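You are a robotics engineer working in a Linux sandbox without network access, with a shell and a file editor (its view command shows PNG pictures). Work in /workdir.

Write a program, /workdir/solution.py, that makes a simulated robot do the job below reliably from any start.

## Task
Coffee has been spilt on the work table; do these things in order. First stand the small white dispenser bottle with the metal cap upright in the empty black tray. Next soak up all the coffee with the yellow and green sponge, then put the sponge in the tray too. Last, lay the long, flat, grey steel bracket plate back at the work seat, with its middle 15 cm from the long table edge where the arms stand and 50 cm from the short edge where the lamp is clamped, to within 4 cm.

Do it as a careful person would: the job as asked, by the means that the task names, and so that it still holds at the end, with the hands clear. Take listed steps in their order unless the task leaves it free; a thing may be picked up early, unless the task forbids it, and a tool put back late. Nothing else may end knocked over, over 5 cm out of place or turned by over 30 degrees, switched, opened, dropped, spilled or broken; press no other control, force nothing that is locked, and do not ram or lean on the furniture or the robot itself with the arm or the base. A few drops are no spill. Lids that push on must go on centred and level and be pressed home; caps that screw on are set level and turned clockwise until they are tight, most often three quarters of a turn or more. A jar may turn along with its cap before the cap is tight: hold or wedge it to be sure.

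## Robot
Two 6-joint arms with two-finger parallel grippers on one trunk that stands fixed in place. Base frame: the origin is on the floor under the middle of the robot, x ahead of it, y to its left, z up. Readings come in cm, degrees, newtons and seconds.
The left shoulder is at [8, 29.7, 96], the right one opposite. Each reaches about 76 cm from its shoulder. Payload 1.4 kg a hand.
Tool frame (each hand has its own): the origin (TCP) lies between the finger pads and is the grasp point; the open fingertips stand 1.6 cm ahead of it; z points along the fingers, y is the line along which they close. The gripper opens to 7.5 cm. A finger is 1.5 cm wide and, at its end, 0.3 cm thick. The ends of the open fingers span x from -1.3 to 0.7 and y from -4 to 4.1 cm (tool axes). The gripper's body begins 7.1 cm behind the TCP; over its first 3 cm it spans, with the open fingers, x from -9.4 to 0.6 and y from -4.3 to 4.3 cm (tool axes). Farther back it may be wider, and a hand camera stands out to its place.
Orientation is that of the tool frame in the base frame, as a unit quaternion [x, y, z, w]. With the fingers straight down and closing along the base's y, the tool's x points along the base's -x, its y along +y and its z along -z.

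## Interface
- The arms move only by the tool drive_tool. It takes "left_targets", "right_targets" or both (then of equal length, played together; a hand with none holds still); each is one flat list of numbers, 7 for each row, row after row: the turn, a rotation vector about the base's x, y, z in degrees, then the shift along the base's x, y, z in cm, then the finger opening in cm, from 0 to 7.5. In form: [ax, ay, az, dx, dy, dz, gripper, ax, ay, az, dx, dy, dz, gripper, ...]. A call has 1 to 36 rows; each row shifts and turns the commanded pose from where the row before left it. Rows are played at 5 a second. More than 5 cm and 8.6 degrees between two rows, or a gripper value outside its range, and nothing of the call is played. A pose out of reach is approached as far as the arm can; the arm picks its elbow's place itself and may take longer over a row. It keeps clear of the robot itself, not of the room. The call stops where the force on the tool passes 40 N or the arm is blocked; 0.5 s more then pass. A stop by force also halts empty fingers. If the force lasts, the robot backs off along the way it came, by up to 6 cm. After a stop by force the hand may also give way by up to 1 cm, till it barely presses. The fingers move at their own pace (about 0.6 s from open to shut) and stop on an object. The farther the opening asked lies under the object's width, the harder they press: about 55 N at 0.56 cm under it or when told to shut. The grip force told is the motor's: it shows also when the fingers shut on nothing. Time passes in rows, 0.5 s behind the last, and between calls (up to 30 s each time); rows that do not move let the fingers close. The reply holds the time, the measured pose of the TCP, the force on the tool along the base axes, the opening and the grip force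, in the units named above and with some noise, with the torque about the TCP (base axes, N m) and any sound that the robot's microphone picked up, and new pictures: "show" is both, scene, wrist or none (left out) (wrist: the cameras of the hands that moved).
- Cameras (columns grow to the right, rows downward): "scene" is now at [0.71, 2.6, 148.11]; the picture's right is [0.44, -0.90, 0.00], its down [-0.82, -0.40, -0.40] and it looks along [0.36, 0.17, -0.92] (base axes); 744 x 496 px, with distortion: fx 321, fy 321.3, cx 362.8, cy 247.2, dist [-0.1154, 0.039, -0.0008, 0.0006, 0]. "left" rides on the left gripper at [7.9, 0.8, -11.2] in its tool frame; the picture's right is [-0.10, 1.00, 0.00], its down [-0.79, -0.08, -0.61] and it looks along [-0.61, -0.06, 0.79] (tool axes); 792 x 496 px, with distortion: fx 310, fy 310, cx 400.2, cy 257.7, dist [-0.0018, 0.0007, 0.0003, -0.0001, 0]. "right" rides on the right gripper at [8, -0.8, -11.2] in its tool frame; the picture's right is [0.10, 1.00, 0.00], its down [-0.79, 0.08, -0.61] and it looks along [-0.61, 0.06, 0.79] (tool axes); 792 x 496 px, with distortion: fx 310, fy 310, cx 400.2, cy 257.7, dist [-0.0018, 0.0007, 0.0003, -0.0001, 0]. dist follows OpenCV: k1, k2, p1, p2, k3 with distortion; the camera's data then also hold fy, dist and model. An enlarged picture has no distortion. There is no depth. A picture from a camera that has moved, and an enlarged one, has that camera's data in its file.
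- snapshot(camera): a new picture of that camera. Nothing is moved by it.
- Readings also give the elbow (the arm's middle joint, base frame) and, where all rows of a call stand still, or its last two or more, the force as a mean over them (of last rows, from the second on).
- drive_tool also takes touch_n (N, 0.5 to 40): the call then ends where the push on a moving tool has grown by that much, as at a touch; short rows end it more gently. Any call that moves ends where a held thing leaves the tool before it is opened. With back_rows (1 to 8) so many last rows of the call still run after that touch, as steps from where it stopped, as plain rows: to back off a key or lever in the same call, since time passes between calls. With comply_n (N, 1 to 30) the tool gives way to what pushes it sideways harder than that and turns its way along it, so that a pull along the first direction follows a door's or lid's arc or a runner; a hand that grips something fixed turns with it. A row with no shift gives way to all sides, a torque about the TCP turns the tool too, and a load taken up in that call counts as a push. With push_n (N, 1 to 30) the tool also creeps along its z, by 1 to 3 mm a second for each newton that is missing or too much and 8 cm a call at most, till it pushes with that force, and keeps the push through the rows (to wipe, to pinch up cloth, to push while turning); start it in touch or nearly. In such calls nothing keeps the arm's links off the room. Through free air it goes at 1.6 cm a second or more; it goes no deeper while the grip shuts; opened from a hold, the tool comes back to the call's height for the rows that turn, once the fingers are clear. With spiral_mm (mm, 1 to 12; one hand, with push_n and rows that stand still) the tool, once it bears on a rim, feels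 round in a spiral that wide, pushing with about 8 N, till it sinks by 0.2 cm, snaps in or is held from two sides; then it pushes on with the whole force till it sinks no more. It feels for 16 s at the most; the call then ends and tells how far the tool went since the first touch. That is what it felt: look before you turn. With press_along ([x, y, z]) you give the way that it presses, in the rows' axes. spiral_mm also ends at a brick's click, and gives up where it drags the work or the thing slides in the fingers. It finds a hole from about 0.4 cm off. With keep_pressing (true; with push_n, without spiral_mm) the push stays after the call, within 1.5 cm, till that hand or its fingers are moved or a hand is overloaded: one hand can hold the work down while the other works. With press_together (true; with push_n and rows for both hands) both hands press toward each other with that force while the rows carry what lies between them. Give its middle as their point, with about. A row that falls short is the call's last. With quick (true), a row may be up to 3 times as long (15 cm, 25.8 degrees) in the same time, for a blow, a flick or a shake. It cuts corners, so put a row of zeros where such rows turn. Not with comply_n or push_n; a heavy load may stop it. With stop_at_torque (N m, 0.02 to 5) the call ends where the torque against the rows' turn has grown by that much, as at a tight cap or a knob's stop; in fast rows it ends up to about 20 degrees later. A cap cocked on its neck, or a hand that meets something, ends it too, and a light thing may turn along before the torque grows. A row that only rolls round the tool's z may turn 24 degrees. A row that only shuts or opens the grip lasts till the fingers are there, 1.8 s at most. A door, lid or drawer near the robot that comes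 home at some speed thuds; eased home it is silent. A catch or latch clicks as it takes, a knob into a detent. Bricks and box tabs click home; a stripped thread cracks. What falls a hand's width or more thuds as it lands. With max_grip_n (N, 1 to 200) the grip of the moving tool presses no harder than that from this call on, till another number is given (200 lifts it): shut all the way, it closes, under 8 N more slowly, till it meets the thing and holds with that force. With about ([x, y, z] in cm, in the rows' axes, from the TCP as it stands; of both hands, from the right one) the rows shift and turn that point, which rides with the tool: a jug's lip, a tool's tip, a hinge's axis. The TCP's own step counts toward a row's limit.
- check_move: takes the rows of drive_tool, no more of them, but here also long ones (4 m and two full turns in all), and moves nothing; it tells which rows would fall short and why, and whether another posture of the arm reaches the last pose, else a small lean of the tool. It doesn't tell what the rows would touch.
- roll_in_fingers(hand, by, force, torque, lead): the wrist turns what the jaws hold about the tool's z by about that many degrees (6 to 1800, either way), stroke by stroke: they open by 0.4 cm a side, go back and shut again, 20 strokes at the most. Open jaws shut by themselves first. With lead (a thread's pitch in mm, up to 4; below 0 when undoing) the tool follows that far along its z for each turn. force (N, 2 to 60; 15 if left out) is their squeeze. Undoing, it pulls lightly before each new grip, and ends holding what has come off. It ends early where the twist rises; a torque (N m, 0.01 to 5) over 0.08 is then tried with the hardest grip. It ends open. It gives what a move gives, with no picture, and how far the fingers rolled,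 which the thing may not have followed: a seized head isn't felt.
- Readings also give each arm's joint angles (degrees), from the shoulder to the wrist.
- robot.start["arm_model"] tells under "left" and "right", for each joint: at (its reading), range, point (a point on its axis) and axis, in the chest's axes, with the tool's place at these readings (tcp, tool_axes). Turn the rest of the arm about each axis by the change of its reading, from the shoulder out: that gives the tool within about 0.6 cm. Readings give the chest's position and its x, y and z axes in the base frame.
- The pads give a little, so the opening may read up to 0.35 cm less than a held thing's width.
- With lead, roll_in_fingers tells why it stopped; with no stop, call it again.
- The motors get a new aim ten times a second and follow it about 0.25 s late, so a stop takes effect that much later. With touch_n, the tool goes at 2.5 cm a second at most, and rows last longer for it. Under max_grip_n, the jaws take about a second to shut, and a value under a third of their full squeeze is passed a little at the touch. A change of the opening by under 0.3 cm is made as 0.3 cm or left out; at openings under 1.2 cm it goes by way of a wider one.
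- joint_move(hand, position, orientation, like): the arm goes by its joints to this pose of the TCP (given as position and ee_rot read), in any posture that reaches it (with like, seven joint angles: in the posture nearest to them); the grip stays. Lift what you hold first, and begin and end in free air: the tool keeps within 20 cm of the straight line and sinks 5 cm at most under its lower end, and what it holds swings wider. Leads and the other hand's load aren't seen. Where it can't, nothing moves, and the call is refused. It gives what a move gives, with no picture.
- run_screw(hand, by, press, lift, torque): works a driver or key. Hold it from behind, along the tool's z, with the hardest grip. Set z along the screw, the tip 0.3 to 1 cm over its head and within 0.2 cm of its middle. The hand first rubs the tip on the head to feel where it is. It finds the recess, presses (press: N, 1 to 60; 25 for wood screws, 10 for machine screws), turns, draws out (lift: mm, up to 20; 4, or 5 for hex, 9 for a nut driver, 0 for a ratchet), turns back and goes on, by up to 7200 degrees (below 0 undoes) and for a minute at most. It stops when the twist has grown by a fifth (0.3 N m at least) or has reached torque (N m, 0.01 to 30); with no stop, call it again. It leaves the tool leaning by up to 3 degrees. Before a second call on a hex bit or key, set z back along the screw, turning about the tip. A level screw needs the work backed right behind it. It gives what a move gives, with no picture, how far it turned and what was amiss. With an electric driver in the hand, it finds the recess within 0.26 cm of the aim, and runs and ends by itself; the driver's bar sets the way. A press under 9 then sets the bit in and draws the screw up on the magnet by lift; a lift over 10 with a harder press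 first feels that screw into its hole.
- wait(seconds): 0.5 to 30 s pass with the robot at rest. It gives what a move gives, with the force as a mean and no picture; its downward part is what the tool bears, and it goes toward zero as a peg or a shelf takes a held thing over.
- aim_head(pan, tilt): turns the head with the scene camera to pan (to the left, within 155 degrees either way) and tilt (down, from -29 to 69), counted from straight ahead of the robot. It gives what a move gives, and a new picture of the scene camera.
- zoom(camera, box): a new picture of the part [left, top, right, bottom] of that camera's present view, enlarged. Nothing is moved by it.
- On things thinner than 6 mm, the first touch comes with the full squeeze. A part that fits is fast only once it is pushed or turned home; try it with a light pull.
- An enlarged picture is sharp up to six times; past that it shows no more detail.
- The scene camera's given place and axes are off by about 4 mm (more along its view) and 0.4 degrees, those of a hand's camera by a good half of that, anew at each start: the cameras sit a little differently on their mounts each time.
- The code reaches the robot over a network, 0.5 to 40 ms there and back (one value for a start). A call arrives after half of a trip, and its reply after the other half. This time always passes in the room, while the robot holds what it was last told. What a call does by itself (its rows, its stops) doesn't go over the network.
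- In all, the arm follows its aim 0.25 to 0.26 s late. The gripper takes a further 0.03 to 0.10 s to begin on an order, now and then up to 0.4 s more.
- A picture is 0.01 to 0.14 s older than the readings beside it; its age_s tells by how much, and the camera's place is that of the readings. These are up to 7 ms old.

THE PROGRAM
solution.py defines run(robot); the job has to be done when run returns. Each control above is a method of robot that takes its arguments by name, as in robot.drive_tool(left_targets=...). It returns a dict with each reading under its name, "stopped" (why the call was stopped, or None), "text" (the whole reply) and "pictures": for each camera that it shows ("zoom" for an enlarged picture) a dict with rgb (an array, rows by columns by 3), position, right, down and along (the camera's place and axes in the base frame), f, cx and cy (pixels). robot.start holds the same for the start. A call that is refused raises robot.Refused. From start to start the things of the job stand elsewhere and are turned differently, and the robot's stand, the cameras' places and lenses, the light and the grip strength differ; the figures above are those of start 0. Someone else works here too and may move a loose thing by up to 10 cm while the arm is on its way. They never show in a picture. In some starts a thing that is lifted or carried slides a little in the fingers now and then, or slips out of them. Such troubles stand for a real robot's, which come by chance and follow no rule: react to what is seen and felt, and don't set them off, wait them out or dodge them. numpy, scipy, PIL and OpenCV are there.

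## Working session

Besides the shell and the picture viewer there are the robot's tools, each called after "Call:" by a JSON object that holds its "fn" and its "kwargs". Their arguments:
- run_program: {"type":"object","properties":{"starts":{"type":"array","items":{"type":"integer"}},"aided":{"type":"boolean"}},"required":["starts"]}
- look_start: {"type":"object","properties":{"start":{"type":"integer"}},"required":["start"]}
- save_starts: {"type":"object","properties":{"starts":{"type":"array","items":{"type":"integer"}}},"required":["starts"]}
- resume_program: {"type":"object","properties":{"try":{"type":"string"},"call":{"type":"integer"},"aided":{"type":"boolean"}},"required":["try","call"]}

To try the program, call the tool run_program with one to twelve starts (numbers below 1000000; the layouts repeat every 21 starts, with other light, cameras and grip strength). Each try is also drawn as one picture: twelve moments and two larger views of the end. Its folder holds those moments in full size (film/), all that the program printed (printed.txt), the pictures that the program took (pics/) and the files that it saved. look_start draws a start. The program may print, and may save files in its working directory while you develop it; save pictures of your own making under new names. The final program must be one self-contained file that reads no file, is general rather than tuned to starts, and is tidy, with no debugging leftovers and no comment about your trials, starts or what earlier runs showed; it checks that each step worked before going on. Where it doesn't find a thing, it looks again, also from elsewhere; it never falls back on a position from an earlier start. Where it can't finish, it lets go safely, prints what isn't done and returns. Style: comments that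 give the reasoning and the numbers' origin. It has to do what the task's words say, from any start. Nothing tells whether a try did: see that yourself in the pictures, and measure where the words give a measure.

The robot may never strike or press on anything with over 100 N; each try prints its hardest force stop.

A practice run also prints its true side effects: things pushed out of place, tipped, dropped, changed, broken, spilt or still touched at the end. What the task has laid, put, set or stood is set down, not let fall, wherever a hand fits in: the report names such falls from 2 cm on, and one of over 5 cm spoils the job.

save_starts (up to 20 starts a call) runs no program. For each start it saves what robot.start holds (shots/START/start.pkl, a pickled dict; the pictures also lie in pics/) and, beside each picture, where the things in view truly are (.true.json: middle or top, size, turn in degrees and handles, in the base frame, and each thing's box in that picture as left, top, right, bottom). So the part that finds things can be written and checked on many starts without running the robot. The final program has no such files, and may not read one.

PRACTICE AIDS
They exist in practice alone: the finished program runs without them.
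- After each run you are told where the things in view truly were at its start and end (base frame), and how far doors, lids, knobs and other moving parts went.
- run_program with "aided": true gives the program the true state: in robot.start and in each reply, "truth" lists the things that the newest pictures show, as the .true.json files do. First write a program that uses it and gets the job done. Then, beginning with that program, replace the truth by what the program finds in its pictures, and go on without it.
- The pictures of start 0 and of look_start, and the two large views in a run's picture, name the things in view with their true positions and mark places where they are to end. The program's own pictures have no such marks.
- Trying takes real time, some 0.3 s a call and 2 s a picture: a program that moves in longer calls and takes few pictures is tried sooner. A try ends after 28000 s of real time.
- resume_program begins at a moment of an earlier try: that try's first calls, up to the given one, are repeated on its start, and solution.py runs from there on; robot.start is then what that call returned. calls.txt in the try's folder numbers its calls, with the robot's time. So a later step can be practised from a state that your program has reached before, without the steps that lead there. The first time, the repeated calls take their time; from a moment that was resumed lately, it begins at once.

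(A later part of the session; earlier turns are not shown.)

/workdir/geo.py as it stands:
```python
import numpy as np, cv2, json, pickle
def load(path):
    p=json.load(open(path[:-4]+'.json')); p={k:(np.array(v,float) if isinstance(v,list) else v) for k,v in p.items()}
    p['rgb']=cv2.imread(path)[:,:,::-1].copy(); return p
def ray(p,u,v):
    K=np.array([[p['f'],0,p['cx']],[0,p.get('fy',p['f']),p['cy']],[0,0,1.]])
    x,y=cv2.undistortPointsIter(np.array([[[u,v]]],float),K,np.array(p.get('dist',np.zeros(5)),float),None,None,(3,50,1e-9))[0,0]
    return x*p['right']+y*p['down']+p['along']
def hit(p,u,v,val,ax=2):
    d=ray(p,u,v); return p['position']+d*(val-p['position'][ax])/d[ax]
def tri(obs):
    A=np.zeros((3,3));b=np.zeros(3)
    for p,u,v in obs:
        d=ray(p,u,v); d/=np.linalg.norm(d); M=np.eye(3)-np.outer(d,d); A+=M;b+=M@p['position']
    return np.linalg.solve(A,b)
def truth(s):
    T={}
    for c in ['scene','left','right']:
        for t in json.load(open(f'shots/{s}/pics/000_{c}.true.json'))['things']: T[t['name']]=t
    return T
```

Call:
{"fn": "run_program", "kwargs": {"starts": [315,316,317,318,319,320,321,322,323,324,325,326]}}

```text
start 315: the program ran to its end; ended at 391 s after 370 calls; force stops 0; side effects: none; picture: runs/031_start315/film.png
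truly, at the start (base frame, cm): alcohol dispenser middle [48.8, -15.7, 79.6], turned 11.0 degrees; parts tray top [54.4, 10.7, 75.4], turned -8.0 degrees; sponge middle [49.4, 39.6, 76.6]; steel bracket middle [38.4, -9.6, 75.1], turned -165.0 degrees; stained table front top [30.0, 17.0, 75.0], turned -90.0 degrees; lamp switch middle [47.5, -23.6, 78.2], turned to 12.0 degrees (shut -12.0, open 12.0); black parts tray middle [54.4, 10.7, 76.1], turned -8.0 degrees; pliers middle [34.9, 47.8, 75.8], turned -178.0 degrees; insulating tape middle [70.0, 26.3, 75.9], turned -90.0 degrees; torch middle [72.0, 14.3, 77.2], turned -90.0 degrees; keyboard flat lead end middle [42.0, 61.4, 78.3], turned to -0.0 degrees (shut -25.0, open 150.0)
truly, at the end (base frame, cm): alcohol dispenser middle [60.1, 11.8, 80.0], turned 26.0 degrees; parts tray top [54.4, 10.7, 75.4], turned -8.0 degrees; sponge middle [50.1, 11.3, 77.0]; steel bracket middle [34.3, 19.7, 75.1], turned -169.0 degrees; stained table front top [30.0, 17.0, 75.0], turned -90.0 degrees; keyboard flat lead middle [36.7, 59.6, 77.7], turned to -0.1 degrees (shut -25.0, open 150.0); keyboard flat lead end middle [42.0, 61.4, 78.3], turned to -0.0 degrees (shut -25.0, open 150.0); big flat screwdriver middle [36.3, 76.0, 77.0], turned 65.0 degrees; pliers middle [34.9, 47.8, 75.8], turned -178.0 degrees; laptop top case middle [37.1, 74.0, 75.6], turned -90.0 degrees; new laptop keyboard middle [40.2, 74.3, 75.6], turned -90.0 degrees; steel pry tool middle [50.4, 70.6, 75.4], turned -92.0 degrees; silicone repair mat middle [45.7, 73.3, 75.4], turned -90.0 degrees; tweezers arm middle [57.1, 65.4, 76.1], turned to -0.0 degrees (shut 0.0, open 3.0); steel tweezers middle [57.0, 64.9, 75.6], turned -94.0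 degrees; black plastic strip middle [52.2, 76.8, 75.7], turned -106.0 degrees
truly, parts that move: lamp switch turns from -12 (shut) to 12 (open) degrees: 12 at the start, 12 to 12 on the way, 12 at the end; keyboard flat lead end turns from -25 (shut) to 150 (open) degrees: -0 at the start, -0 to -0 on the way, -0 at the end; tweezers arm turns from 0 (shut) to 3 (open) degrees: -0 at the start, -0 to -0 on the way, -0 at the end; keyboard flat lead turns from -25 (shut) to 150 (open) degrees: -0.1 at the start, -0.1 to -0.1 on the way, -0.1 at the end; kitchen scale tare button slides from 0 (shut) to 2 (open) mm: -0 at the start, -0 to -0 on the way, -0 at the end
Beginning the step again: the bracket is no longer where it was
The job is done.

start 316: the program ran to its end; ended at 377 s after 363 calls; force stops 0; side effects: none; picture: runs/031_start316/film.png
truly, at the start (base frame, cm): alcohol dispenser middle [50.0, -9.2, 79.6], turned 43.0 degrees; parts tray top [51.0, 15.8, 75.4], turned 100.0 degrees; sponge middle [56.6, 38.0, 76.6]; steel bracket middle [30.9, -11.2, 75.1], turned 73.0 degrees; stained table front top [30.0, 12.0, 75.0], turned -90.0 degrees; lamp switch middle [47.5, -28.6, 78.2], turned to 12.0 degrees (shut -12.0, open 12.0); black parts tray middle [51.0, 15.8, 76.1], turned 100.0 degrees; pliers middle [34.9, 42.8, 75.8], turned -178.0 degrees; keyboard flat lead middle [36.7, 54.6, 77.7], turned to -0.1 degrees (shut -25.0, open 150.0); keyboard flat lead end middle [42.0, 56.4, 78.3], turned to -0.0 degrees (shut -25.0, open 150.0); insulating tape middle [70.0, 26.8, 75.9], turned -90.0 degrees; torch middle [72.0, 14.8, 77.2], turned -90.0 degrees
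truly, at the end (base frame, cm): alcohol dispenser middle [53.1, 9.7, 80.0], turned 11.0 degrees; parts tray top [51.0, 15.8, 75.4], turned 100.0 degrees; sponge middle [50.6, 19.3, 77.0]; steel bracket middle [34.8, 14.5, 75.1], turned 30.0 degrees; stained table front top [30.0, 12.0, 75.0], turned -90.0 degrees; keyboard flat lead middle [36.7, 54.6, 77.7], turned to -0.1 degrees (shut -25.0, open 150.0); keyboard flat lead end middle [42.0, 56.4, 78.3], turned to -0.0 degrees (shut -25.0, open 150.0); big flat screwdriver middle [36.3, 71.0, 77.0], turned 65.0 degrees; laptop top case middle [37.1, 69.0, 75.6], turned -90.0 degrees; new laptop keyboard middle [40.2, 69.3, 75.6], turned -90.0 degrees; silicone repair mat middle [45.7, 68.3, 75.4], turned -90.0 degrees; steel pry tool middle [50.4, 65.6, 75.4], turned -92.0 degrees; pliers middle [34.9, 42.8, 75.8], turned -178.0 degrees; black plastic strip middle [52.2, 71.8, 75.7], turned -106.0 degrees; tweezers arm middle [57.0, 60.4, 76.1], turned to -0.0 degrees (shut 0.0, open 3.0); steel tweezers middle [57.0, 59.9, 75.6], turned -94.0 degrees
truly, parts that move: lamp switch turns from -12 (shut) to 12 (open) degrees: 12 at the start, 12 to 12 on the way, 12 at the end; keyboard flat lead turns from -25 (shut) to 150 (open) degrees: -0.1 at the start, -0.1 to -0.1 on the way, -0.1 at the end; keyboard flat lead end turns from -25 (shut) to 150 (open) degrees: -0 at the start, -0 to -0 on the way, -0 at the end; tweezers arm turns from 0 (shut) to 3 (open) degrees: -0 at the start, -0 to -0 on the way, -0 at the end; kitchen scale tare button slides from 0 (shut) to 2 (open) mm: -0 at the start, -0 to -0 on the way, -0 at the end
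The job is done.

start 317: the program ran to its end; ended at 382 s after 371 calls; force stops 0; side effects: none; picture: runs/031_start317/film.png
truly, at the start (base frame, cm): alcohol dispenser middle [55.2, -21.6, 79.6], turned -63.0 degrees; parts tray top [52.6, -1.6, 75.4], turned 180.0 degrees; sponge middle [51.4, 20.8, 76.6]; steel bracket middle [34.1, -16.6, 75.1], turned 104.0 degrees; stained table front top [30.0, 12.0, 75.0], turned -90.0 degrees; pliers middle [34.9, 42.8, 75.8], turned -178.0 degrees; lamp switch middle [47.5, -28.6, 78.2], turned to 12.0 degrees (shut -12.0, open 12.0); black parts tray middle [52.6, -1.6, 76.1], turned 180.0 degrees; keyboard flat lead middle [36.7, 54.6, 77.7], turned to -0.1 degrees (shut -25.0, open 150.0); keyboard flat lead end middle [42.0, 56.4, 78.3], turned to -0.0 degrees (shut -25.0, open 150.0); insulating tape middle [75.3, 17.0, 75.9], turned -90.0 degrees
truly, at the end (base frame, cm): alcohol dispenser middle [57.6, -3.3, 80.0], turned 5.0 degrees; parts tray top [52.6, -1.6, 75.4], turned 180.0 degrees; sponge middle [48.1, -1.0, 77.0]; steel bracket middle [34.0, 15.1, 75.1], turned 122.0 degrees; stained table front top [30.0, 12.0, 75.0], turned -90.0 degrees; keyboard flat lead middle [36.7, 54.6, 77.7], turned to -0.1 degrees (shut -25.0, open 150.0); keyboard flat lead end middle [42.0, 56.4, 78.3], turned to -0.0 degrees (shut -25.0, open 150.0); big flat screwdriver middle [36.3, 71.0, 77.0], turned 65.0 degrees; laptop top case middle [37.1, 69.0, 75.6], turned -90.0 degrees; new laptop keyboard middle [40.2, 69.3, 75.6], turned -90.0 degrees; silicone repair mat middle [45.7, 68.3, 75.4], turned -90.0 degrees; steel pry tool middle [50.4, 65.6, 75.4], turned -92.0 degrees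; pliers middle [34.9, 42.8, 75.8], turned -178.0 degrees; black plastic strip middle [52.2, 71.8, 75.7], turned -106.0 degrees; plastic chip middle [54.5, 66.6, 75.3], turned -82.0 degrees; tweezers arm middle [57.0, 60.4, 76.1], turned to -0.0 degrees (shut 0.0, open 3.0)
truly, parts that move: lamp switch turns from -12 (shut) to 12 (open) degrees: 12 at the start, 12 to 12 on the way, 12 at the end; keyboard flat lead turns from -25 (shut) to 150 (open) degrees: -0.1 at the start, -0.1 to -0.1 on the way, -0.1 at the end; keyboard flat lead end turns from -25 (shut) to 150 (open) degrees: -0 at the start, -0 to -0 on the way, -0 at the end; tweezers arm turns from 0 (shut) to 3 (open) degrees: -0 at the start, -0 to -0 on the way, -0 at the end
The job is done.

start 318: the program ran to its end; ended at 372 s after 335 calls; force stops 0; side effects: none; picture: runs/031_start318/film.png
truly, at the start (base frame, cm): alcohol dispenser middle [36.6, -26.4, 79.6], turned -77.0 degrees; parts tray top [50.0, 2.2, 75.4], turned -90.0 degrees; sponge middle [44.0, 28.2, 76.6]; steel bracket middle [29.9, -7.2, 75.1], turned 62.0 degrees; stained table front top [25.0, 17.0, 75.0], turned -90.0 degrees; lamp switch middle [42.5, -23.6, 78.2], turned to 12.0 degrees (shut -12.0, open 12.0); black parts tray middle [50.0, 2.2, 76.1], turned -90.0 degrees; pliers middle [29.9, 47.8, 75.8], turned -178.0 degrees; insulating tape middle [65.0, 15.2, 75.9], turned -90.0 degrees
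truly, at the end (base frame, cm): alcohol dispenser middle [47.2, -4.1, 80.0], turned -95.0 degrees; parts tray top [49.9, 2.2, 75.4], turned -90.0 degrees; sponge middle [50.1, 6.1, 77.0]; steel bracket middle [29.2, 21.0, 75.1], turned 48.0 degrees; stained table front top [25.0, 17.0, 75.0], turned -90.0 degrees; keyboard flat lead end middle [37.0, 61.4, 78.3], turned to -0.0 degrees (shut -25.0, open 150.0); keyboard flat lead middle [31.7, 59.6, 77.7], turned to -0.1 degrees (shut -25.0, open 150.0); big flat screwdriver middle [31.3, 76.0, 77.0], turned 65.0 degrees; pliers middle [29.9, 47.8, 75.8], turned -178.0 degrees; new laptop keyboard middle [35.2, 74.3, 75.6], turned -90.0 degrees; laptop top case middle [32.1, 74.0, 75.6], turned -90.0 degrees; steel pry tool middle [45.4, 70.6, 75.4], turned -92.0 degrees; silicone repair mat middle [40.7, 73.3, 75.4], turned -90.0 degrees; tweezers arm middle [52.1, 65.4, 76.1], turned to -0.0 degrees (shut 0.0, open 3.0); steel tweezers middle [52.0, 64.9, 75.6], turned -94.0 degrees; black plastic strip middle [47.2, 76.8, 75.7], turned -106.0 degrees
truly, parts that move: lamp switch turns from -12 (shut) to 12 (open) degrees: 12 at the start, 12 to 12 on the way, 12 at the end; tweezers arm turns from 0 (shut) to 3 (open) degrees: -0 at the start, -0 to -0 on the way, -0 at the end; keyboard flat lead end turns from -25 (shut) to 150 (open) degrees: -0 at the start, -0 to -0 on the way, -0 at the end; keyboard flat lead turns from -25 (shut) to 150 (open) degrees: -0.1 at the start, -0.1 to -0.1 on the way, -0.1 at the end
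Beginning the step again: the bracket is no longer where it was
Beginning the step again: the left hand has lost its hold
The job is done.

start 319: the program ran to its end; ended at 363 s after 339 calls; force stops 0; side effects: none; picture: runs/031_start319/film.png
truly, at the start (base frame, cm): alcohol dispenser middle [54.6, -15.0, 79.6], turned -48.0 degrees; parts tray top [52.8, 4.5, 75.4], turned 85.0 degrees; sponge middle [41.6, 28.2, 76.6]; steel bracket middle [33.8, -9.2, 75.1], turned 15.0 degrees; stained table front top [35.0, 12.0, 75.0], turned -90.0 degrees; black parts tray middle [52.8, 4.5, 76.1], turned 85.0 degrees; lamp switch middle [52.5, -28.6, 78.2], turned to 12.0 degrees (shut -12.0, open 12.0); pliers middle [39.9, 42.8, 75.8], turned -178.0 degrees
truly, at the end (base frame, cm): alcohol dispenser middle [52.7, -2.0, 80.0], turned -18.0 degrees; parts tray top [52.8, 4.5, 75.4], turned 85.0 degrees; sponge middle [54.0, 9.1, 77.0]; steel bracket middle [38.8, 14.5, 75.1], turned 8.0 degrees; stained table front top [35.0, 12.0, 75.0], turned -90.0 degrees; keyboard flat lead middle [41.7, 54.6, 77.7], turned to -0.1 degrees (shut -25.0, open 150.0); big flat screwdriver middle [41.3, 71.0, 77.0], turned 65.0 degrees; keyboard flat lead end middle [47.0, 56.4, 78.3], turned to -0.0 degrees (shut -25.0, open 150.0); laptop top case middle [42.1, 69.0, 75.6], turned -90.0 degrees; new laptop keyboard middle [45.2, 69.3, 75.6], turned -90.0 degrees; pliers middle [39.9, 42.8, 75.8], turned -178.0 degrees; silicone repair mat middle [50.7, 68.3, 75.4], turned -90.0 degrees; steel pry tool middle [55.4, 65.6, 75.4], turned -92.0 degrees; black plastic strip middle [57.2, 71.8, 75.7], turned -106.0 degrees; tweezers arm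 middle [62.0, 60.4, 76.1], turned to -0.0 degrees (shut 0.0, open 3.0); steel tweezers middle [62.0, 59.9, 75.6], turned -94.0 degrees
truly, parts that move: lamp switch turns from -12 (shut) to 12 (open) degrees: 12 at the start, 12 to 12 on the way, 12 at the end; keyboard flat lead end turns from -25 (shut) to 150 (open) degrees: -0 at the start, -0 to -0 on the way, -0 at the end; keyboard flat lead turns from -25 (shut) to 150 (open) degrees: -0.1 at the start, -0.1 to -0.1 on the way, -0.1 at the end; tweezers arm turns from 0 (shut) to 3 (open) degrees: -0 at the start, -0 to -0 on the way, -0 at the end
The job is done.

start 320: the program ran to its end; ended at 350 s after 310 calls; force stops 0; side effects: none; picture: runs/031_start320/film.png
truly, at the start (base frame, cm): alcohol dispenser middle [54.7, -24.9, 79.6], turned -117.0 degrees; parts tray top [44.3, -3.4, 75.4], turned -159.0 degrees; sponge middle [54.0, 23.7, 76.6]; steel bracket middle [27.4, -22.0, 75.1], turned -89.0 degrees; stained table front top [25.0, 12.0, 75.0], turned -90.0 degrees; black parts tray middle [44.3, -3.4, 76.1], turned -159.0 degrees; lamp switch middle [42.5, -28.6, 78.2], turned to 12.0 degrees (shut -12.0, open 12.0); pliers middle [29.9, 42.8, 75.8], turned -178.0 degrees; insulating tape middle [65.0, 12.2, 75.9], turned -90.0 degrees; torch middle [67.0, 0.2, 77.2], turned -90.0 degrees
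truly, at the end (base frame, cm): alcohol dispenser middle [49.2, -2.3, 80.0], turned -70.0 degrees; parts tray top [44.3, -3.4, 75.4], turned -159.0 degrees; sponge middle [39.2, -4.3, 77.0]; steel bracket middle [27.4, -22.0, 75.1], turned -89.0 degrees; stained table front top [25.0, 12.0, 75.0], turned -90.0 degrees; black parts tray middle [44.3, -3.4, 76.1], turned -159.0 degrees; lamp switch middle [42.5, -28.6, 78.2], turned to 12.0 degrees (shut -12.0, open 12.0); torch middle [67.0, 0.2, 77.2], turned -90.0 degrees; insulating tape middle [65.0, 12.2, 75.9], turned -90.0 degrees; mobile phone middle [67.0, -24.8, 75.4], turned 0.0 degrees
truly, parts that move: lamp switch turns from -12 (shut) to 12 (open) degrees: 12 at the start, 12 to 12 on the way, 12 at the end; tweezers arm turns from 0 (shut) to 3 (open) degrees: -0 at the start, -0 to -0 on the way, -0 at the end; keyboard flat lead end turns from -25 (shut) to 150 (open) degrees: -0 at the start, -0 to -0 on the way, -0 at the end; keyboard flat lead turns from -25 (shut) to 150 (open) degrees: -0.1 at the start, -0.1 to -0.1 on the way, -0.1 at the end
Beginning the step again: the left hand has no free way
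Beginning the step again: the left hand has no free way
Beginning the step again: the left hand has no free way
Beginning the step again: the left hand has no free way
Beginning the step again: the left hand has no free way
Beginning the step again: the left hand has no free way
Beginning the step again: the left hand has no free way
While letting go: the left hand has no free way
Stopped: it went wrong too often. Not done: putting the sponge in the tray; laying the bracket at the work seat; checking that all has stayed in place.

start 321: the program ran to its end; ended at 379 s after 351 calls; force stops 0; side effects: none; picture: runs/031_start321/film.png
truly, at the start (base frame, cm): alcohol dispenser middle [40.4, -23.2, 79.6], turned -179.0 degrees; parts tray top [58.2, -8.3, 75.4], turned 88.0 degrees; sponge middle [60.4, 19.9, 76.6]; steel bracket middle [36.6, -11.4, 75.1], turned -145.0 degrees; stained table front top [30.0, 7.0, 75.0], turned -90.0 degrees; pliers middle [34.9, 37.8, 75.8], turned -178.0 degrees; lamp switch middle [47.5, -33.6, 78.2], turned to 12.0 degrees (shut -12.0, open 12.0); keyboard flat lead middle [36.7, 49.6, 77.7], turned to -0.1 degrees (shut -25.0, open 150.0); black parts tray middle [58.2, -8.3, 76.1], turned 88.0 degrees; keyboard flat lead end middle [42.0, 51.4, 78.3], turned to -0.0 degrees (shut -25.0, open 150.0); insulating tape middle [70.0, 8.8, 75.9], turned -90.0 degrees; small screwdriver middle [61.1, 50.5, 76.7], turned 84.0 degrees
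truly, at the end (base frame, cm): alcohol dispenser middle [58.3, -14.7, 80.0], turned 178.0 degrees; parts tray top [58.2, -8.3, 75.4], turned 88.0 degrees; sponge middle [58.5, -4.5, 77.0]; steel bracket middle [35.1, 9.8, 75.1], turned -144.0 degrees; stained table front top [30.0, 7.0, 75.0], turned -90.0 degrees; big flat screwdriver middle [36.3, 66.0, 77.0], turned 65.0 degrees; laptop top case middle [37.1, 64.0, 75.6], turned -90.0 degrees; new laptop keyboard middle [40.2, 64.3, 75.6], turned -90.0 degrees; keyboard flat lead middle [36.7, 49.6, 77.7], turned to -0.1 degrees (shut -25.0, open 150.0); keyboard flat lead end middle [42.0, 51.4, 78.3], turned to -0.0 degrees (shut -25.0, open 150.0); silicone repair mat middle [45.7, 63.3, 75.4], turned -90.0 degrees; steel pry tool middle [50.4, 60.6, 75.4], turned -92.0 degrees; black plastic strip middle [52.2, 66.8, 75.7], turned -106.0 degrees; plastic chip middle [54.5, 61.6, 75.3], turned -82.0 degrees; pliers middle [34.9, 37.8, 75.8], turned -178.0 degrees; tweezers arm middle [57.0, 55.4, 76.1], turned to -0.0 degrees (shut 0.0, open 3.0)
truly, parts that move: lamp switch turns from -12 (shut) to 12 (open) degrees: 12 at the start, 12 to 12 on the way, 12 at the end; keyboard flat lead turns from -25 (shut) to 150 (open) degrees: -0.1 at the start, -0.1 to -0.1 on the way, -0.1 at the end; keyboard flat lead end turns from -25 (shut) to 150 (open) degrees: -0 at the start, -0 to -0 on the way, -0 at the end; tweezers arm turns from 0 (shut) to 3 (open) degrees: -0 at the start, -0 to -0 on the way, -0 at the end
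The job is done.

start 322: the program ran to its end; ended at 682 s after 633 calls; force stops 0; side effects: none; picture: runs/031_start322/film.png
truly, at the start (base frame, cm): alcohol dispenser middle [46.9, -26.9, 79.6], turned 6.0 degrees; parts tray top [53.7, -4.5, 75.4], turned 97.0 degrees; sponge middle [38.8, 18.5, 76.6]; steel bracket middle [36.5, -6.0, 75.1], turned -148.0 degrees; stained table front top [25.0, 7.0, 75.0], turned -90.0 degrees; lamp switch middle [42.5, -33.6, 78.2], turned to 12.0 degrees (shut -12.0, open 12.0); pliers middle [29.9, 37.8, 75.8], turned -178.0 degrees; black parts tray middle [53.7, -4.5, 76.1], turned 97.0 degrees; keyboard flat lead middle [31.7, 49.6, 77.7], turned to -0.1 degrees (shut -25.0, open 150.0); keyboard flat lead end middle [37.0, 51.4, 78.3], turned to -0.0 degrees (shut -25.0, open 150.0)
truly, at the end (base frame, cm): alcohol dispenser middle [52.6, -11.6, 80.0], turned 101.0 degrees; parts tray top [53.7, -4.5, 75.4], turned 97.0 degrees; sponge middle [52.5, -1.3, 77.0]; steel bracket middle [30.0, 9.3, 75.1], turned -129.0 degrees; stained table front top [25.0, 7.0, 75.0], turned -90.0 degrees; keyboard flat lead end middle [37.0, 51.4, 78.3], turned to -0.0 degrees (shut -25.0, open 150.0); big flat screwdriver middle [31.3, 66.0, 77.0], turned 65.0 degrees; keyboard flat lead middle [31.7, 49.6, 77.7], turned to -0.1 degrees (shut -25.0, open 150.0); new laptop keyboard middle [35.2, 64.3, 75.6], turned -90.0 degrees; laptop top case middle [32.1, 64.0, 75.6], turned -90.0 degrees; silicone repair mat middle [40.7, 63.3, 75.4], turned -90.0 degrees; steel pry tool middle [45.4, 60.6, 75.4], turned -92.0 degrees; black plastic strip middle [47.2, 66.8, 75.7], turned -106.0 degrees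; tweezers arm middle [52.0, 55.4, 76.1], turned to -0.0 degrees (shut 0.0, open 3.0); steel tweezers middle [52.0, 54.9, 75.6], turned -94.0 degrees; grey plastic strip middle [53.2, 65.8, 75.6], turned -97.0 degrees
truly, parts that move: lamp switch turns from -12 (shut) to 12 (open) degrees: 12 at the start, 12 to 12 on the way, 12 at the end; keyboard flat lead turns from -25 (shut) to 150 (open) degrees: -0.1 at the start, -0.1 to -0.1 on the way, -0.1 at the end; keyboard flat lead end turns from -25 (shut) to 150 (open) degrees: -0 at the start, -0 to -0 on the way, -0 at the end; tweezers arm turns from 0 (shut) to 3 (open) degrees: -0 at the start, -0 to -0 on the way, -0 at the end
Beginning the step again: some coffee is left
The job is done.

start 323: the program ran to its end; ended at 434 s after 417 calls; force stops 0; side effects: none; picture: runs/031_start323/film.png
truly, at the start (base frame, cm): alcohol dispenser middle [55.7, -11.8, 79.6], turned 86.0 degrees; parts tray top [50.4, 10.8, 75.4], turned 103.0 degrees; sponge middle [41.2, 32.9, 76.6]; steel bracket middle [28.8, -14.4, 75.1], turned -31.0 degrees; stained table front top [30.0, 12.0, 75.0], turned -90.0 degrees; lamp switch middle [47.5, -28.6, 78.2], turned to 12.0 degrees (shut -12.0, open 12.0); pliers middle [34.9, 42.8, 75.8], turned -178.0 degrees; black parts tray middle [50.4, 10.8, 76.1], turned 103.0 degrees; keyboard flat lead middle [36.7, 54.6, 77.7], turned to -0.1 degrees (shut -25.0, open 150.0); keyboard flat lead end middle [42.0, 56.4, 78.3], turned to -0.0 degrees (shut -25.0, open 150.0)
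truly, at the end (base frame, cm): alcohol dispenser middle [48.5, 4.1, 80.0], turned 105.0 degrees; parts tray top [50.4, 10.8, 75.4], turned 103.0 degrees; sponge middle [49.5, 14.9, 77.0]; steel bracket middle [34.6, 15.1, 75.1], turned 9.0 degrees; stained table front top [30.0, 12.0, 75.0], turned -90.0 degrees; keyboard flat lead middle [36.7, 54.6, 77.7], turned to -0.1 degrees (shut -25.0, open 150.0); keyboard flat lead end middle [42.0, 56.4, 78.3], turned to -0.0 degrees (shut -25.0, open 150.0); big flat screwdriver middle [36.3, 71.0, 77.0], turned 65.0 degrees; laptop top case middle [37.1, 69.0, 75.6], turned -90.0 degrees; new laptop keyboard middle [40.2, 69.3, 75.6], turned -90.0 degrees; silicone repair mat middle [45.7, 68.3, 75.4], turned -90.0 degrees; steel pry tool middle [50.4, 65.6, 75.4], turned -92.0 degrees; pliers middle [34.9, 42.8, 75.8], turned -178.0 degrees; black plastic strip middle [52.2, 71.8, 75.7], turned -106.0 degrees; tweezers arm middle [57.0, 60.4, 76.1], turned to -0.0 degrees (shut 0.0, open 3.0); steel tweezers middle [57.0, 59.9, 75.6], turned -94.0 degrees
truly, parts that move: lamp switch turns from -12 (shut) to 12 (open) degrees: 12 at the start, 12 to 12 on the way, 12 at the end; keyboard flat lead turns from -25 (shut) to 150 (open) degrees: -0.1 at the start, -0.1 to -0.1 on the way, -0.1 at the end; keyboard flat lead end turns from -25 (shut) to 150 (open) degrees: -0 at the start, -0 to -0 on the way, -0 at the end; tweezers arm turns from 0 (shut) to 3 (open) degrees: -0 at the start, -0 to -0 on the way, -0 at the end
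Beginning the step again: the right hand has lost its hold
The job is done.

start 324: the program ran to its end; ended at 437 s after 405 calls; force stops 0; side effects: none; picture: runs/031_start324/film.png
truly, at the start (base frame, cm): alcohol dispenser middle [43.4, -15.9, 79.6], turned -83.0 degrees; parts tray top [58.8, 6.5, 75.4], turned 174.0 degrees; sponge middle [46.5, 26.5, 76.6]; steel bracket middle [28.0, -0.5, 75.1], turned -1.0 degrees; stained table front top [35.0, 12.0, 75.0], turned -90.0 degrees; pliers middle [39.9, 42.8, 75.8], turned -178.0 degrees; lamp switch middle [52.5, -28.6, 78.2], turned to 12.0 degrees (shut -12.0, open 12.0); black parts tray middle [58.8, 6.5, 76.1], turned 174.0 degrees; keyboard flat lead middle [41.7, 54.6, 77.7], turned to -0.1 degrees (shut -25.0, open 150.0); keyboard flat lead end middle [47.0, 56.4, 78.3], turned to -0.0 degrees (shut -25.0, open 150.0); insulating tape middle [75.0, 22.5, 75.9], turned -90.0 degrees; torch middle [77.0, 10.5, 77.2], turned -90.0 degrees; small screwdriver middle [66.1, 55.5, 76.7], turned 84.0 degrees
truly, at the end (base frame, cm): alcohol dispenser middle [62.6, 8.1, 80.0], turned -6.0 degrees; parts tray top [58.7, 6.4, 75.4], turned 174.0 degrees; sponge middle [52.9, 7.6, 77.0]; steel bracket middle [39.5, 14.8, 75.1], turned -13.0 degrees; stained table front top [35.0, 12.0, 75.0], turned -90.0 degrees; keyboard flat lead middle [41.7, 54.6, 77.7], turned to -0.1 degrees (shut -25.0, open 150.0); big flat screwdriver middle [41.3, 71.0, 77.0], turned 65.0 degrees; keyboard flat lead end middle [47.0, 56.4, 78.3], turned to -0.0 degrees (shut -25.0, open 150.0); laptop top case middle [42.1, 69.0, 75.6], turned -90.0 degrees; new laptop keyboard middle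 [45.2, 69.3, 75.6], turned -90.0 degrees; pliers middle [39.9, 42.8, 75.8], turned -178.0 degrees; silicone repair mat middle [50.7, 68.3, 75.4], turned -90.0 degrees; steel pry tool middle [55.4, 65.6, 75.4], turned -92.0 degrees; black plastic strip middle [57.2, 71.8, 75.7], turned -106.0 degrees; plastic chip middle [59.5, 66.6, 75.3], turned -82.0 degrees; tweezers arm middle [62.0, 60.4, 76.1], turned to -0.0 degrees (shut 0.0, open 3.0)
truly, parts that move: lamp switch turns from -12 (shut) to 12 (open) degrees: 12 at the start, 12 to 12 on the way, 12 at the end; keyboard flat lead turns from -25 (shut) to 150 (open) degrees: -0.1 at the start, -0.1 to -0.1 on the way, -0.1 at the end; keyboard flat lead end turns from -25 (shut) to 150 (open) degrees: -0 at the start, -0 to -0 on the way, -0 at the end; tweezers arm turns from 0 (shut) to 3 (open) degrees: -0 at the start, -0 to -0 on the way, -0 at the end
Beginning the step again: the left hand has lost its hold
The job is done.

start 325: the program ran to its end; ended at 413 s after 389 calls; force stops 0; side effects: none; picture: runs/031_start325/film.png
truly, at the start (base frame, cm): alcohol dispenser middle [49.3, -22.3, 79.6], turned -166.0 degrees; parts tray top [52.1, 12.0, 75.4], turned -106.0 degrees; sponge middle [48.4, 32.9, 76.6]; steel bracket middle [35.4, -15.2, 75.1], turned -137.0 degrees; stained table front top [30.0, 12.0, 75.0], turned -90.0 degrees; lamp switch middle [47.5, -28.6, 78.2], turned to 12.0 degrees (shut -12.0, open 12.0); black parts tray middle [52.1, 12.0, 76.1], turned -106.0 degrees; pliers middle [34.9, 42.8, 75.8], turned -178.0 degrees
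truly, at the end (base frame, cm): alcohol dispenser middle [49.8, 4.2, 80.0], turned -16.0 degrees; parts tray top [52.1, 12.0, 75.4], turned -106.0 degrees; sponge middle [53.4, 15.7, 77.0]; steel bracket middle [34.5, 15.0, 75.1], turned 177.0 degrees; stained table front top [30.0, 12.0, 75.0], turned -90.0 degrees; keyboard flat lead middle [36.7, 54.6, 77.7], turned to -0.1 degrees (shut -25.0, open 150.0); keyboard flat lead end middle [42.0, 56.4, 78.3], turned to -0.0 degrees (shut -25.0, open 150.0); big flat screwdriver middle [36.3, 71.0, 77.0], turned 65.0 degrees; laptop top case middle [37.1, 69.0, 75.6], turned -90.0 degrees; new laptop keyboard middle [40.2, 69.3, 75.6], turned -90.0 degrees; silicone repair mat middle [45.7, 68.3, 75.4], turned -90.0 degrees; steel pry tool middle [50.4, 65.6, 75.4], turned -92.0 degrees; pliers middle [34.9, 42.8, 75.8], turned -178.0 degrees; black plastic strip middle [52.2, 71.8, 75.7], turned -106.0 degrees; tweezers arm middle [57.0, 60.4, 76.1], turned to -0.0 degrees (shut 0.0, open 3.0); steel tweezers middle [57.0, 59.9, 75.6], turned -94.0 degrees
truly, parts that move: lamp switch turns from -12 (shut) to 12 (open) degrees: 12 at the start, 12 to 12 on the way, 12 at the end; keyboard flat lead turns from -25 (shut) to 150 (open) degrees: -0.1 at the start, -0.1 to -0.1 on the way, -0.1 at the end; keyboard flat lead end turns from -25 (shut) to 150 (open) degrees: -0 at the start, -0 to -0 on the way, -0 at the end; tweezers arm turns from 0 (shut) to 3 (open) degrees: -0 at the start, -0 to -0 on the way, -0 at the end
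Beginning the step again: the bracket is no longer where it was
The job is done.

start 326: the program ran to its end; ended at 386 s after 385 calls; force stops 0; side effects: none; picture: runs/031_start326/film.png
truly, at the start (base frame, cm): alcohol dispenser middle [62.9, -16.0, 79.6], turned -73.0 degrees; parts tray top [57.8, 12.1, 75.4], turned 76.0 degrees; sponge middle [62.0, 34.2, 76.6]; steel bracket middle [47.6, -7.9, 75.1], turned -74.0 degrees; stained table front top [35.0, 12.0, 75.0], turned -90.0 degrees; pliers middle [39.9, 42.8, 75.8], turned -178.0 degrees; lamp switch middle [52.5, -28.5, 78.2], turned to 12.0 degrees (shut -12.0, open 12.0); black parts tray middle [57.8, 12.1, 76.1], turned 76.0 degrees; keyboard flat lead middle [41.7, 54.7, 77.7], turned to -0.1 degrees (shut -25.0, open 150.0); keyboard flat lead end middle [47.0, 56.5, 78.3], turned to -0.0 degrees (shut -25.0, open 150.0); insulating tape middle [75.0, 23.7, 75.9], turned -90.0 degrees
truly, at the end (base frame, cm): alcohol dispenser middle [53.1, 5.7, 80.0], turned -28.0 degrees; parts tray top [57.8, 12.1, 75.4], turned 76.0 degrees; sponge middle [58.9, 15.5, 77.0]; steel bracket middle [39.7, 15.3, 75.1], turned -49.0 degrees; stained table front top [35.0, 12.0, 75.0], turned -90.0 degrees; big flat screwdriver middle [41.3, 71.0, 77.0], turned 65.0 degrees; keyboard flat lead middle [41.7, 54.7, 77.7], turned to -0.1 degrees (shut -25.0, open 150.0); keyboard flat lead end middle [47.0, 56.5, 78.3], turned to -0.0 degrees (shut -25.0, open 150.0); laptop top case middle [42.1, 69.0, 75.6], turned -90.0 degrees; new laptop keyboard middle [45.2, 69.3, 75.6], turned -90.0 degrees; pliers middle [39.9, 42.8, 75.8], turned -178.0 degrees; silicone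 repair mat middle [50.7, 68.3, 75.4], turned -90.0 degrees; steel pry tool middle [55.4, 65.6, 75.4], turned -92.0 degrees; black plastic strip middle [57.2, 71.9, 75.7], turned -106.0 degrees; plastic chip middle [59.4, 66.6, 75.3], turned -82.0 degrees; tweezers arm middle [62.0, 60.4, 76.1], turned to -0.0 degrees (shut 0.0, open 3.0)
truly, parts that move: lamp switch turns from -12 (shut) to 12 (open) degrees: 12 at the start, 12 to 12 on the way, 12 at the end; keyboard flat lead turns from -25 (shut) to 150 (open) degrees: -0.1 at the start, -0.1 to -0.1 on the way, -0.1 at the end; keyboard flat lead end turns from -25 (shut) to 150 (open) degrees: -0 at the start, -0 to -0 on the way, -0 at the end; tweezers arm turns from 0 (shut) to 3 (open) degrees: -0 at the start, -0 to -0 on the way, -0 at the end
The job is done.
```

```bash
cd /workdir; python3 film.py 031; tail -22 runs/031_start320/calls.txt | cut -c1-420
```

```text
289 332.3 s drive_tool
290 332.4 s zoom
291 333.4 s drive_tool
292 334.2 s drive_tool
293 334.9 s drive_tool
294 335.6 s drive_tool
295 336.3 s drive_tool
296 337.0 s drive_tool
297 337.8 s drive_tool
298 338.5 s drive_tool
299 339.2 s drive_tool
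300 339.9 s drive_tool
301 340.6 s drive_tool
302 341.3 s drive_tool
303 342.0 s drive_tool
304 342.7 s drive_tool
305 343.4 s drive_tool
306 344.1 s drive_tool
307 344.8 s drive_tool
308 345.8 s drive_tool
309 347.1 s drive_tool
310 349.6 s drive_tool
```

View /workdir/runs/031_start320/film.png

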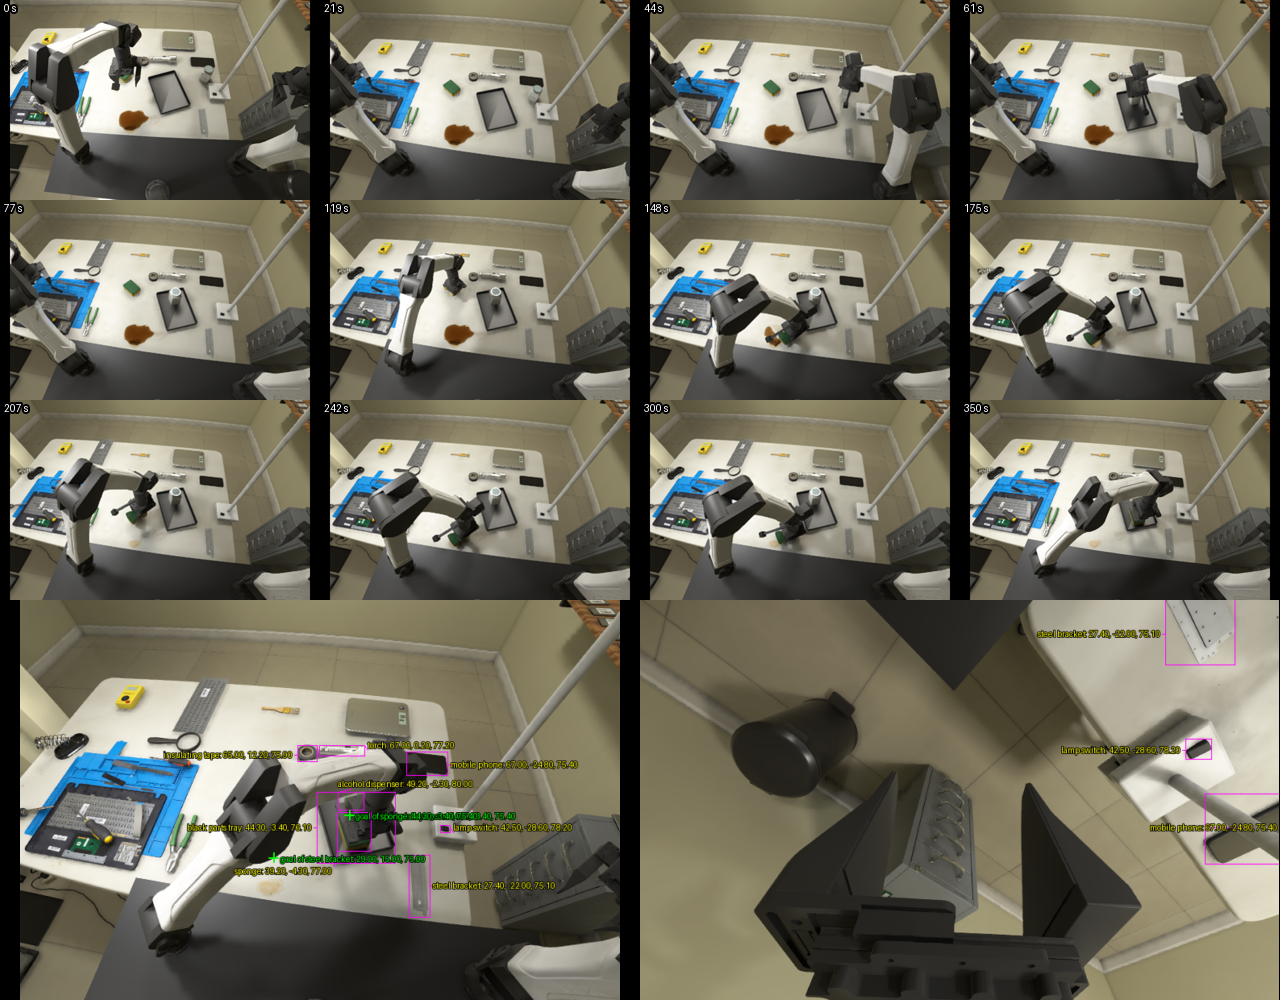

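View /workdir/v/a.png

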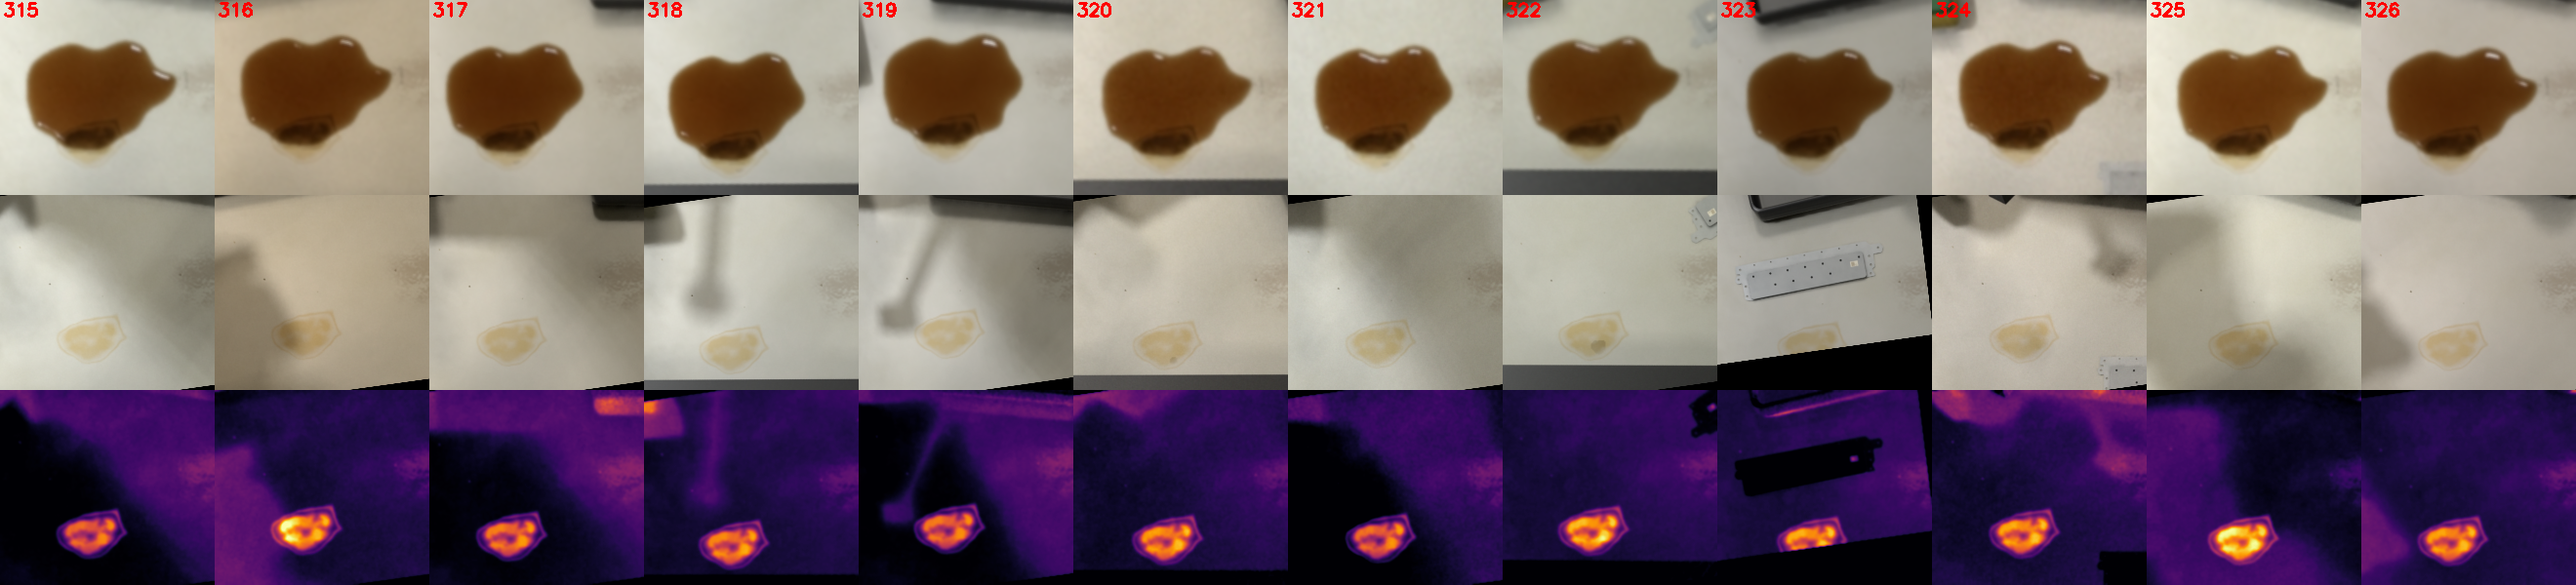

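```bash
cd /workdir; cp solution.py v/solution_run031.py; cat > solution.py <<'E'
def run(robot):
    s=robot.start
    for k in ('left_position','left_ee_rot','left_joint angles','left_elbow','left_width'): print(k,s[k])
E
cat t_plan.py | head -60; cat ed.py; cat dev.py
```

```text
import sys,time,pickle
exec(''.join(open(f'src/{f}.py').read() for f in ('p1_head','p2_vision','p3_arm','p4_plan','p5_task')))
from geo import truth
LOG=lambda *a:None
def setup(s):
    class R: start=pickle.load(open(f'shots/{s}/start.pkl','rb'))
    J=Job(R); B=J.table; T=truth(s); gl=T['stained table front']['top']; B.near,B.right=gl[0]-11,gl[1]-47
    B.things['lamp']=standing(B.near+31,B.right+3,0)
    P=grid(np.arange(-5.2,5.3,.5),np.arange(-7.5,7.6,.5),[0]); B.spill=B.wet=P[(P[:,0]/5.25)**2+(P[:,1]/7.5)**2<1]+B.seat[:3,3]+[-3,-2,0]
    for n,k,d in (('bottle','alcohol dispenser',0),('tray','black parts tray',0),('bracket','steel bracket',90)):
        if k in T: B.things[n]=standing(*T[k]['centre'][:2],T[k]['yaw']+d)
    if 'sponge' in T:
        c=np.array(T['sponge']['corners']); e=max((c[0]-c[3],c[0]-c[1]),key=np.linalg.norm); B.things['sponge']=standing(*T['sponge']['centre'][:2],np.degrees(np.arctan2(e[1],e[0])))
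    for a in J.arms.values():
        def mv(*p,pace=0,a=a): a.goal=a.pose=p[-1]; J.n.append(len(p))
        a.move=a.glide=mv
    J.n=[]; J.arms['right'].goal=outstretched('right',-50,21); J.park(); J.note_slide=lambda:None
    return J
def tl(g): return round(np.degrees(np.arccos(-g[2,2])))
def has(B,hand,name,H): return room(hand,[H,shift(z=LIFT)@H,H@shift(z=-4.5),H@shift(z=-9)],HOLD[name][0],B.obstacles(name)).min()
def sim(J,name):
    out=''; B=J.table
    for hop in range(3):
        t0=time.time(); J.n=[]; tk=B.takes(name)
        if name=='sponge' and hop==0: tk=B.wiping_takes()
        _,hand,g=next(tk,(None,None,None))
        if hand is None: raise Failed(out+'no take')
        arm=J.arms[hand]; h1=has(B,hand,name,B.things[name]@g)
        arm.opening=HOLD[name][0]; J.travel(arm,B.things[name]@g@shift(z=-HOVER)); arm.goal=shift(z=LIFT)@B.things[name]@g; J.arm,J.held,J.grip=arm,name,g; arm.width=SIZES[name][1]
        if name=='sponge' and hop==0:
            w,sh=B.lanes(hand,g); J.travel(arm,shift(z=LIFT)@w[0]); out+=f'W{len(w)},{sh:.3f} '
        p=J.carry(B.destinations(name)); B.things[name]=p; J.arm=J.held=None; arm.goal=p@g@shift(z=-HOVER); J.park()
        gp=gaps_to(B.obstacles(name),apply(p,skin(SIZES[name]))).min()
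        out+=f'{name[:3]} {hand[0]}{tl(g)} {h1:.1f}/{has(B,hand,name,p@g):.1f}/{gp:.1f} {"".join(map(str,J.n))} {time.time()-t0:.0f}s|'
        if B.in_place(name): break
    return out
def whole(J):
    o=''
    for n in ('bottle','sponge','bracket'):
        try: o+=sim(J,n)
        except (Upset,Failed) as e: o+=f'{n} FAIL {e!r} | '; J.arm=J.held=None
    return o
if __name__=='__main__':
  for s in range(21): print(s,whole(setup(s)),flush=True)
def sub(f,a,b):
    s=open(f).read(); assert s.count(a)==1,(f,a,s.count(a)); open(f,'w').write(s.replace(a,b))
def between(f,a,b,new):
    s=open(f).read(); i=s.index(a); j=s.index(b,i) if b else len(s); open(f,'w').write(s[:i]+new+s[j:])
H,V,A,P,T=('src/%s.py'%n for n in ('p1_head','p2_vision','p3_arm','p4_plan','p5_task'))


# ---- development only
np.set_printoptions(suppress=True, linewidth=200)
_log = open("log.txt", "w")
def LOG(*a): print(*a, file=_log, flush=True)
_play = Arm.play
def _logged(self, steps, **options):
    try:
        return _play(self, steps, **options)
    finally:
        LOG("    .", self.hand[0], len(steps), self.pose[:3, 3].round(1), difference(self.goal, self.pose).round(1), self.width, self.force)
_read = Arm.read
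def _read2(self, reply):
    _read(self, reply); self.reply = reply
    if "out of reach" in reply.get("text", ""): LOG("SHORT", reply["text"][reply["text"].index("out of reach"):][:300].split("\n")[0])
Arm.play, Arm.read = _logged, _read2
```

Call:
{"fn": "resume_program", "kwargs": {"try": "031_start320", "call": 310}}

```text
start 320: the program ran to its end; ended at 350 s after 0 calls; force stops 0; side effects: none; picture: runs/032_start320/film.png
truly, at the start (base frame, cm): alcohol dispenser middle [54.7, -24.9, 79.6], turned -117.0 degrees; parts tray top [44.3, -3.4, 75.4], turned -159.0 degrees; sponge middle [54.0, 23.7, 76.6]; steel bracket middle [27.4, -22.0, 75.1], turned -89.0 degrees; stained table front top [25.0, 12.0, 75.0], turned -90.0 degrees; black parts tray middle [44.3, -3.4, 76.1], turned -159.0 degrees; lamp switch middle [42.5, -28.6, 78.2], turned to 12.0 degrees (shut -12.0, open 12.0); pliers middle [29.9, 42.8, 75.8], turned -178.0 degrees; insulating tape middle [65.0, 12.2, 75.9], turned -90.0 degrees; torch middle [67.0, 0.2, 77.2], turned -90.0 degrees
truly, at the end (base frame, cm): alcohol dispenser middle [49.2, -2.3, 80.0], turned -70.0 degrees; parts tray top [44.3, -3.4, 75.4], turned -159.0 degrees; sponge middle [39.2, -4.3, 77.0]; steel bracket middle [27.4, -22.0, 75.1], turned -89.0 degrees; stained table front top [25.0, 12.0, 75.0], turned -90.0 degrees; black parts tray middle [44.3, -3.4, 76.1], turned -159.0 degrees; lamp switch middle [42.5, -28.6, 78.2], turned to 12.0 degrees (shut -12.0, open 12.0); torch middle [67.0, 0.2, 77.2], turned -90.0 degrees; insulating tape middle [65.0, 12.2, 75.9], turned -90.0 degrees; mobile phone middle [67.0, -24.8, 75.4], turned 0.0 degrees
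truly, parts that move: lamp switch turns from -12 (shut) to 12 (open) degrees: 12 at the start, 12 to 12 on the way, 12 at the end; tweezers arm turns from 0 (shut) to 3 (open) degrees: -0 at the start, -0 to -0 on the way, -0 at the end
left_position [38.93, -4.23, 85.46]
left_ee_rot [0.981, 0.188, -0.039, -0.031]
left_joint angles [50.4, 53.0, 0.0, 55.8, 76.4, 87.8, -108.0]
left_elbow [20.71, 12.19, 111.91]
left_width 7.45
```

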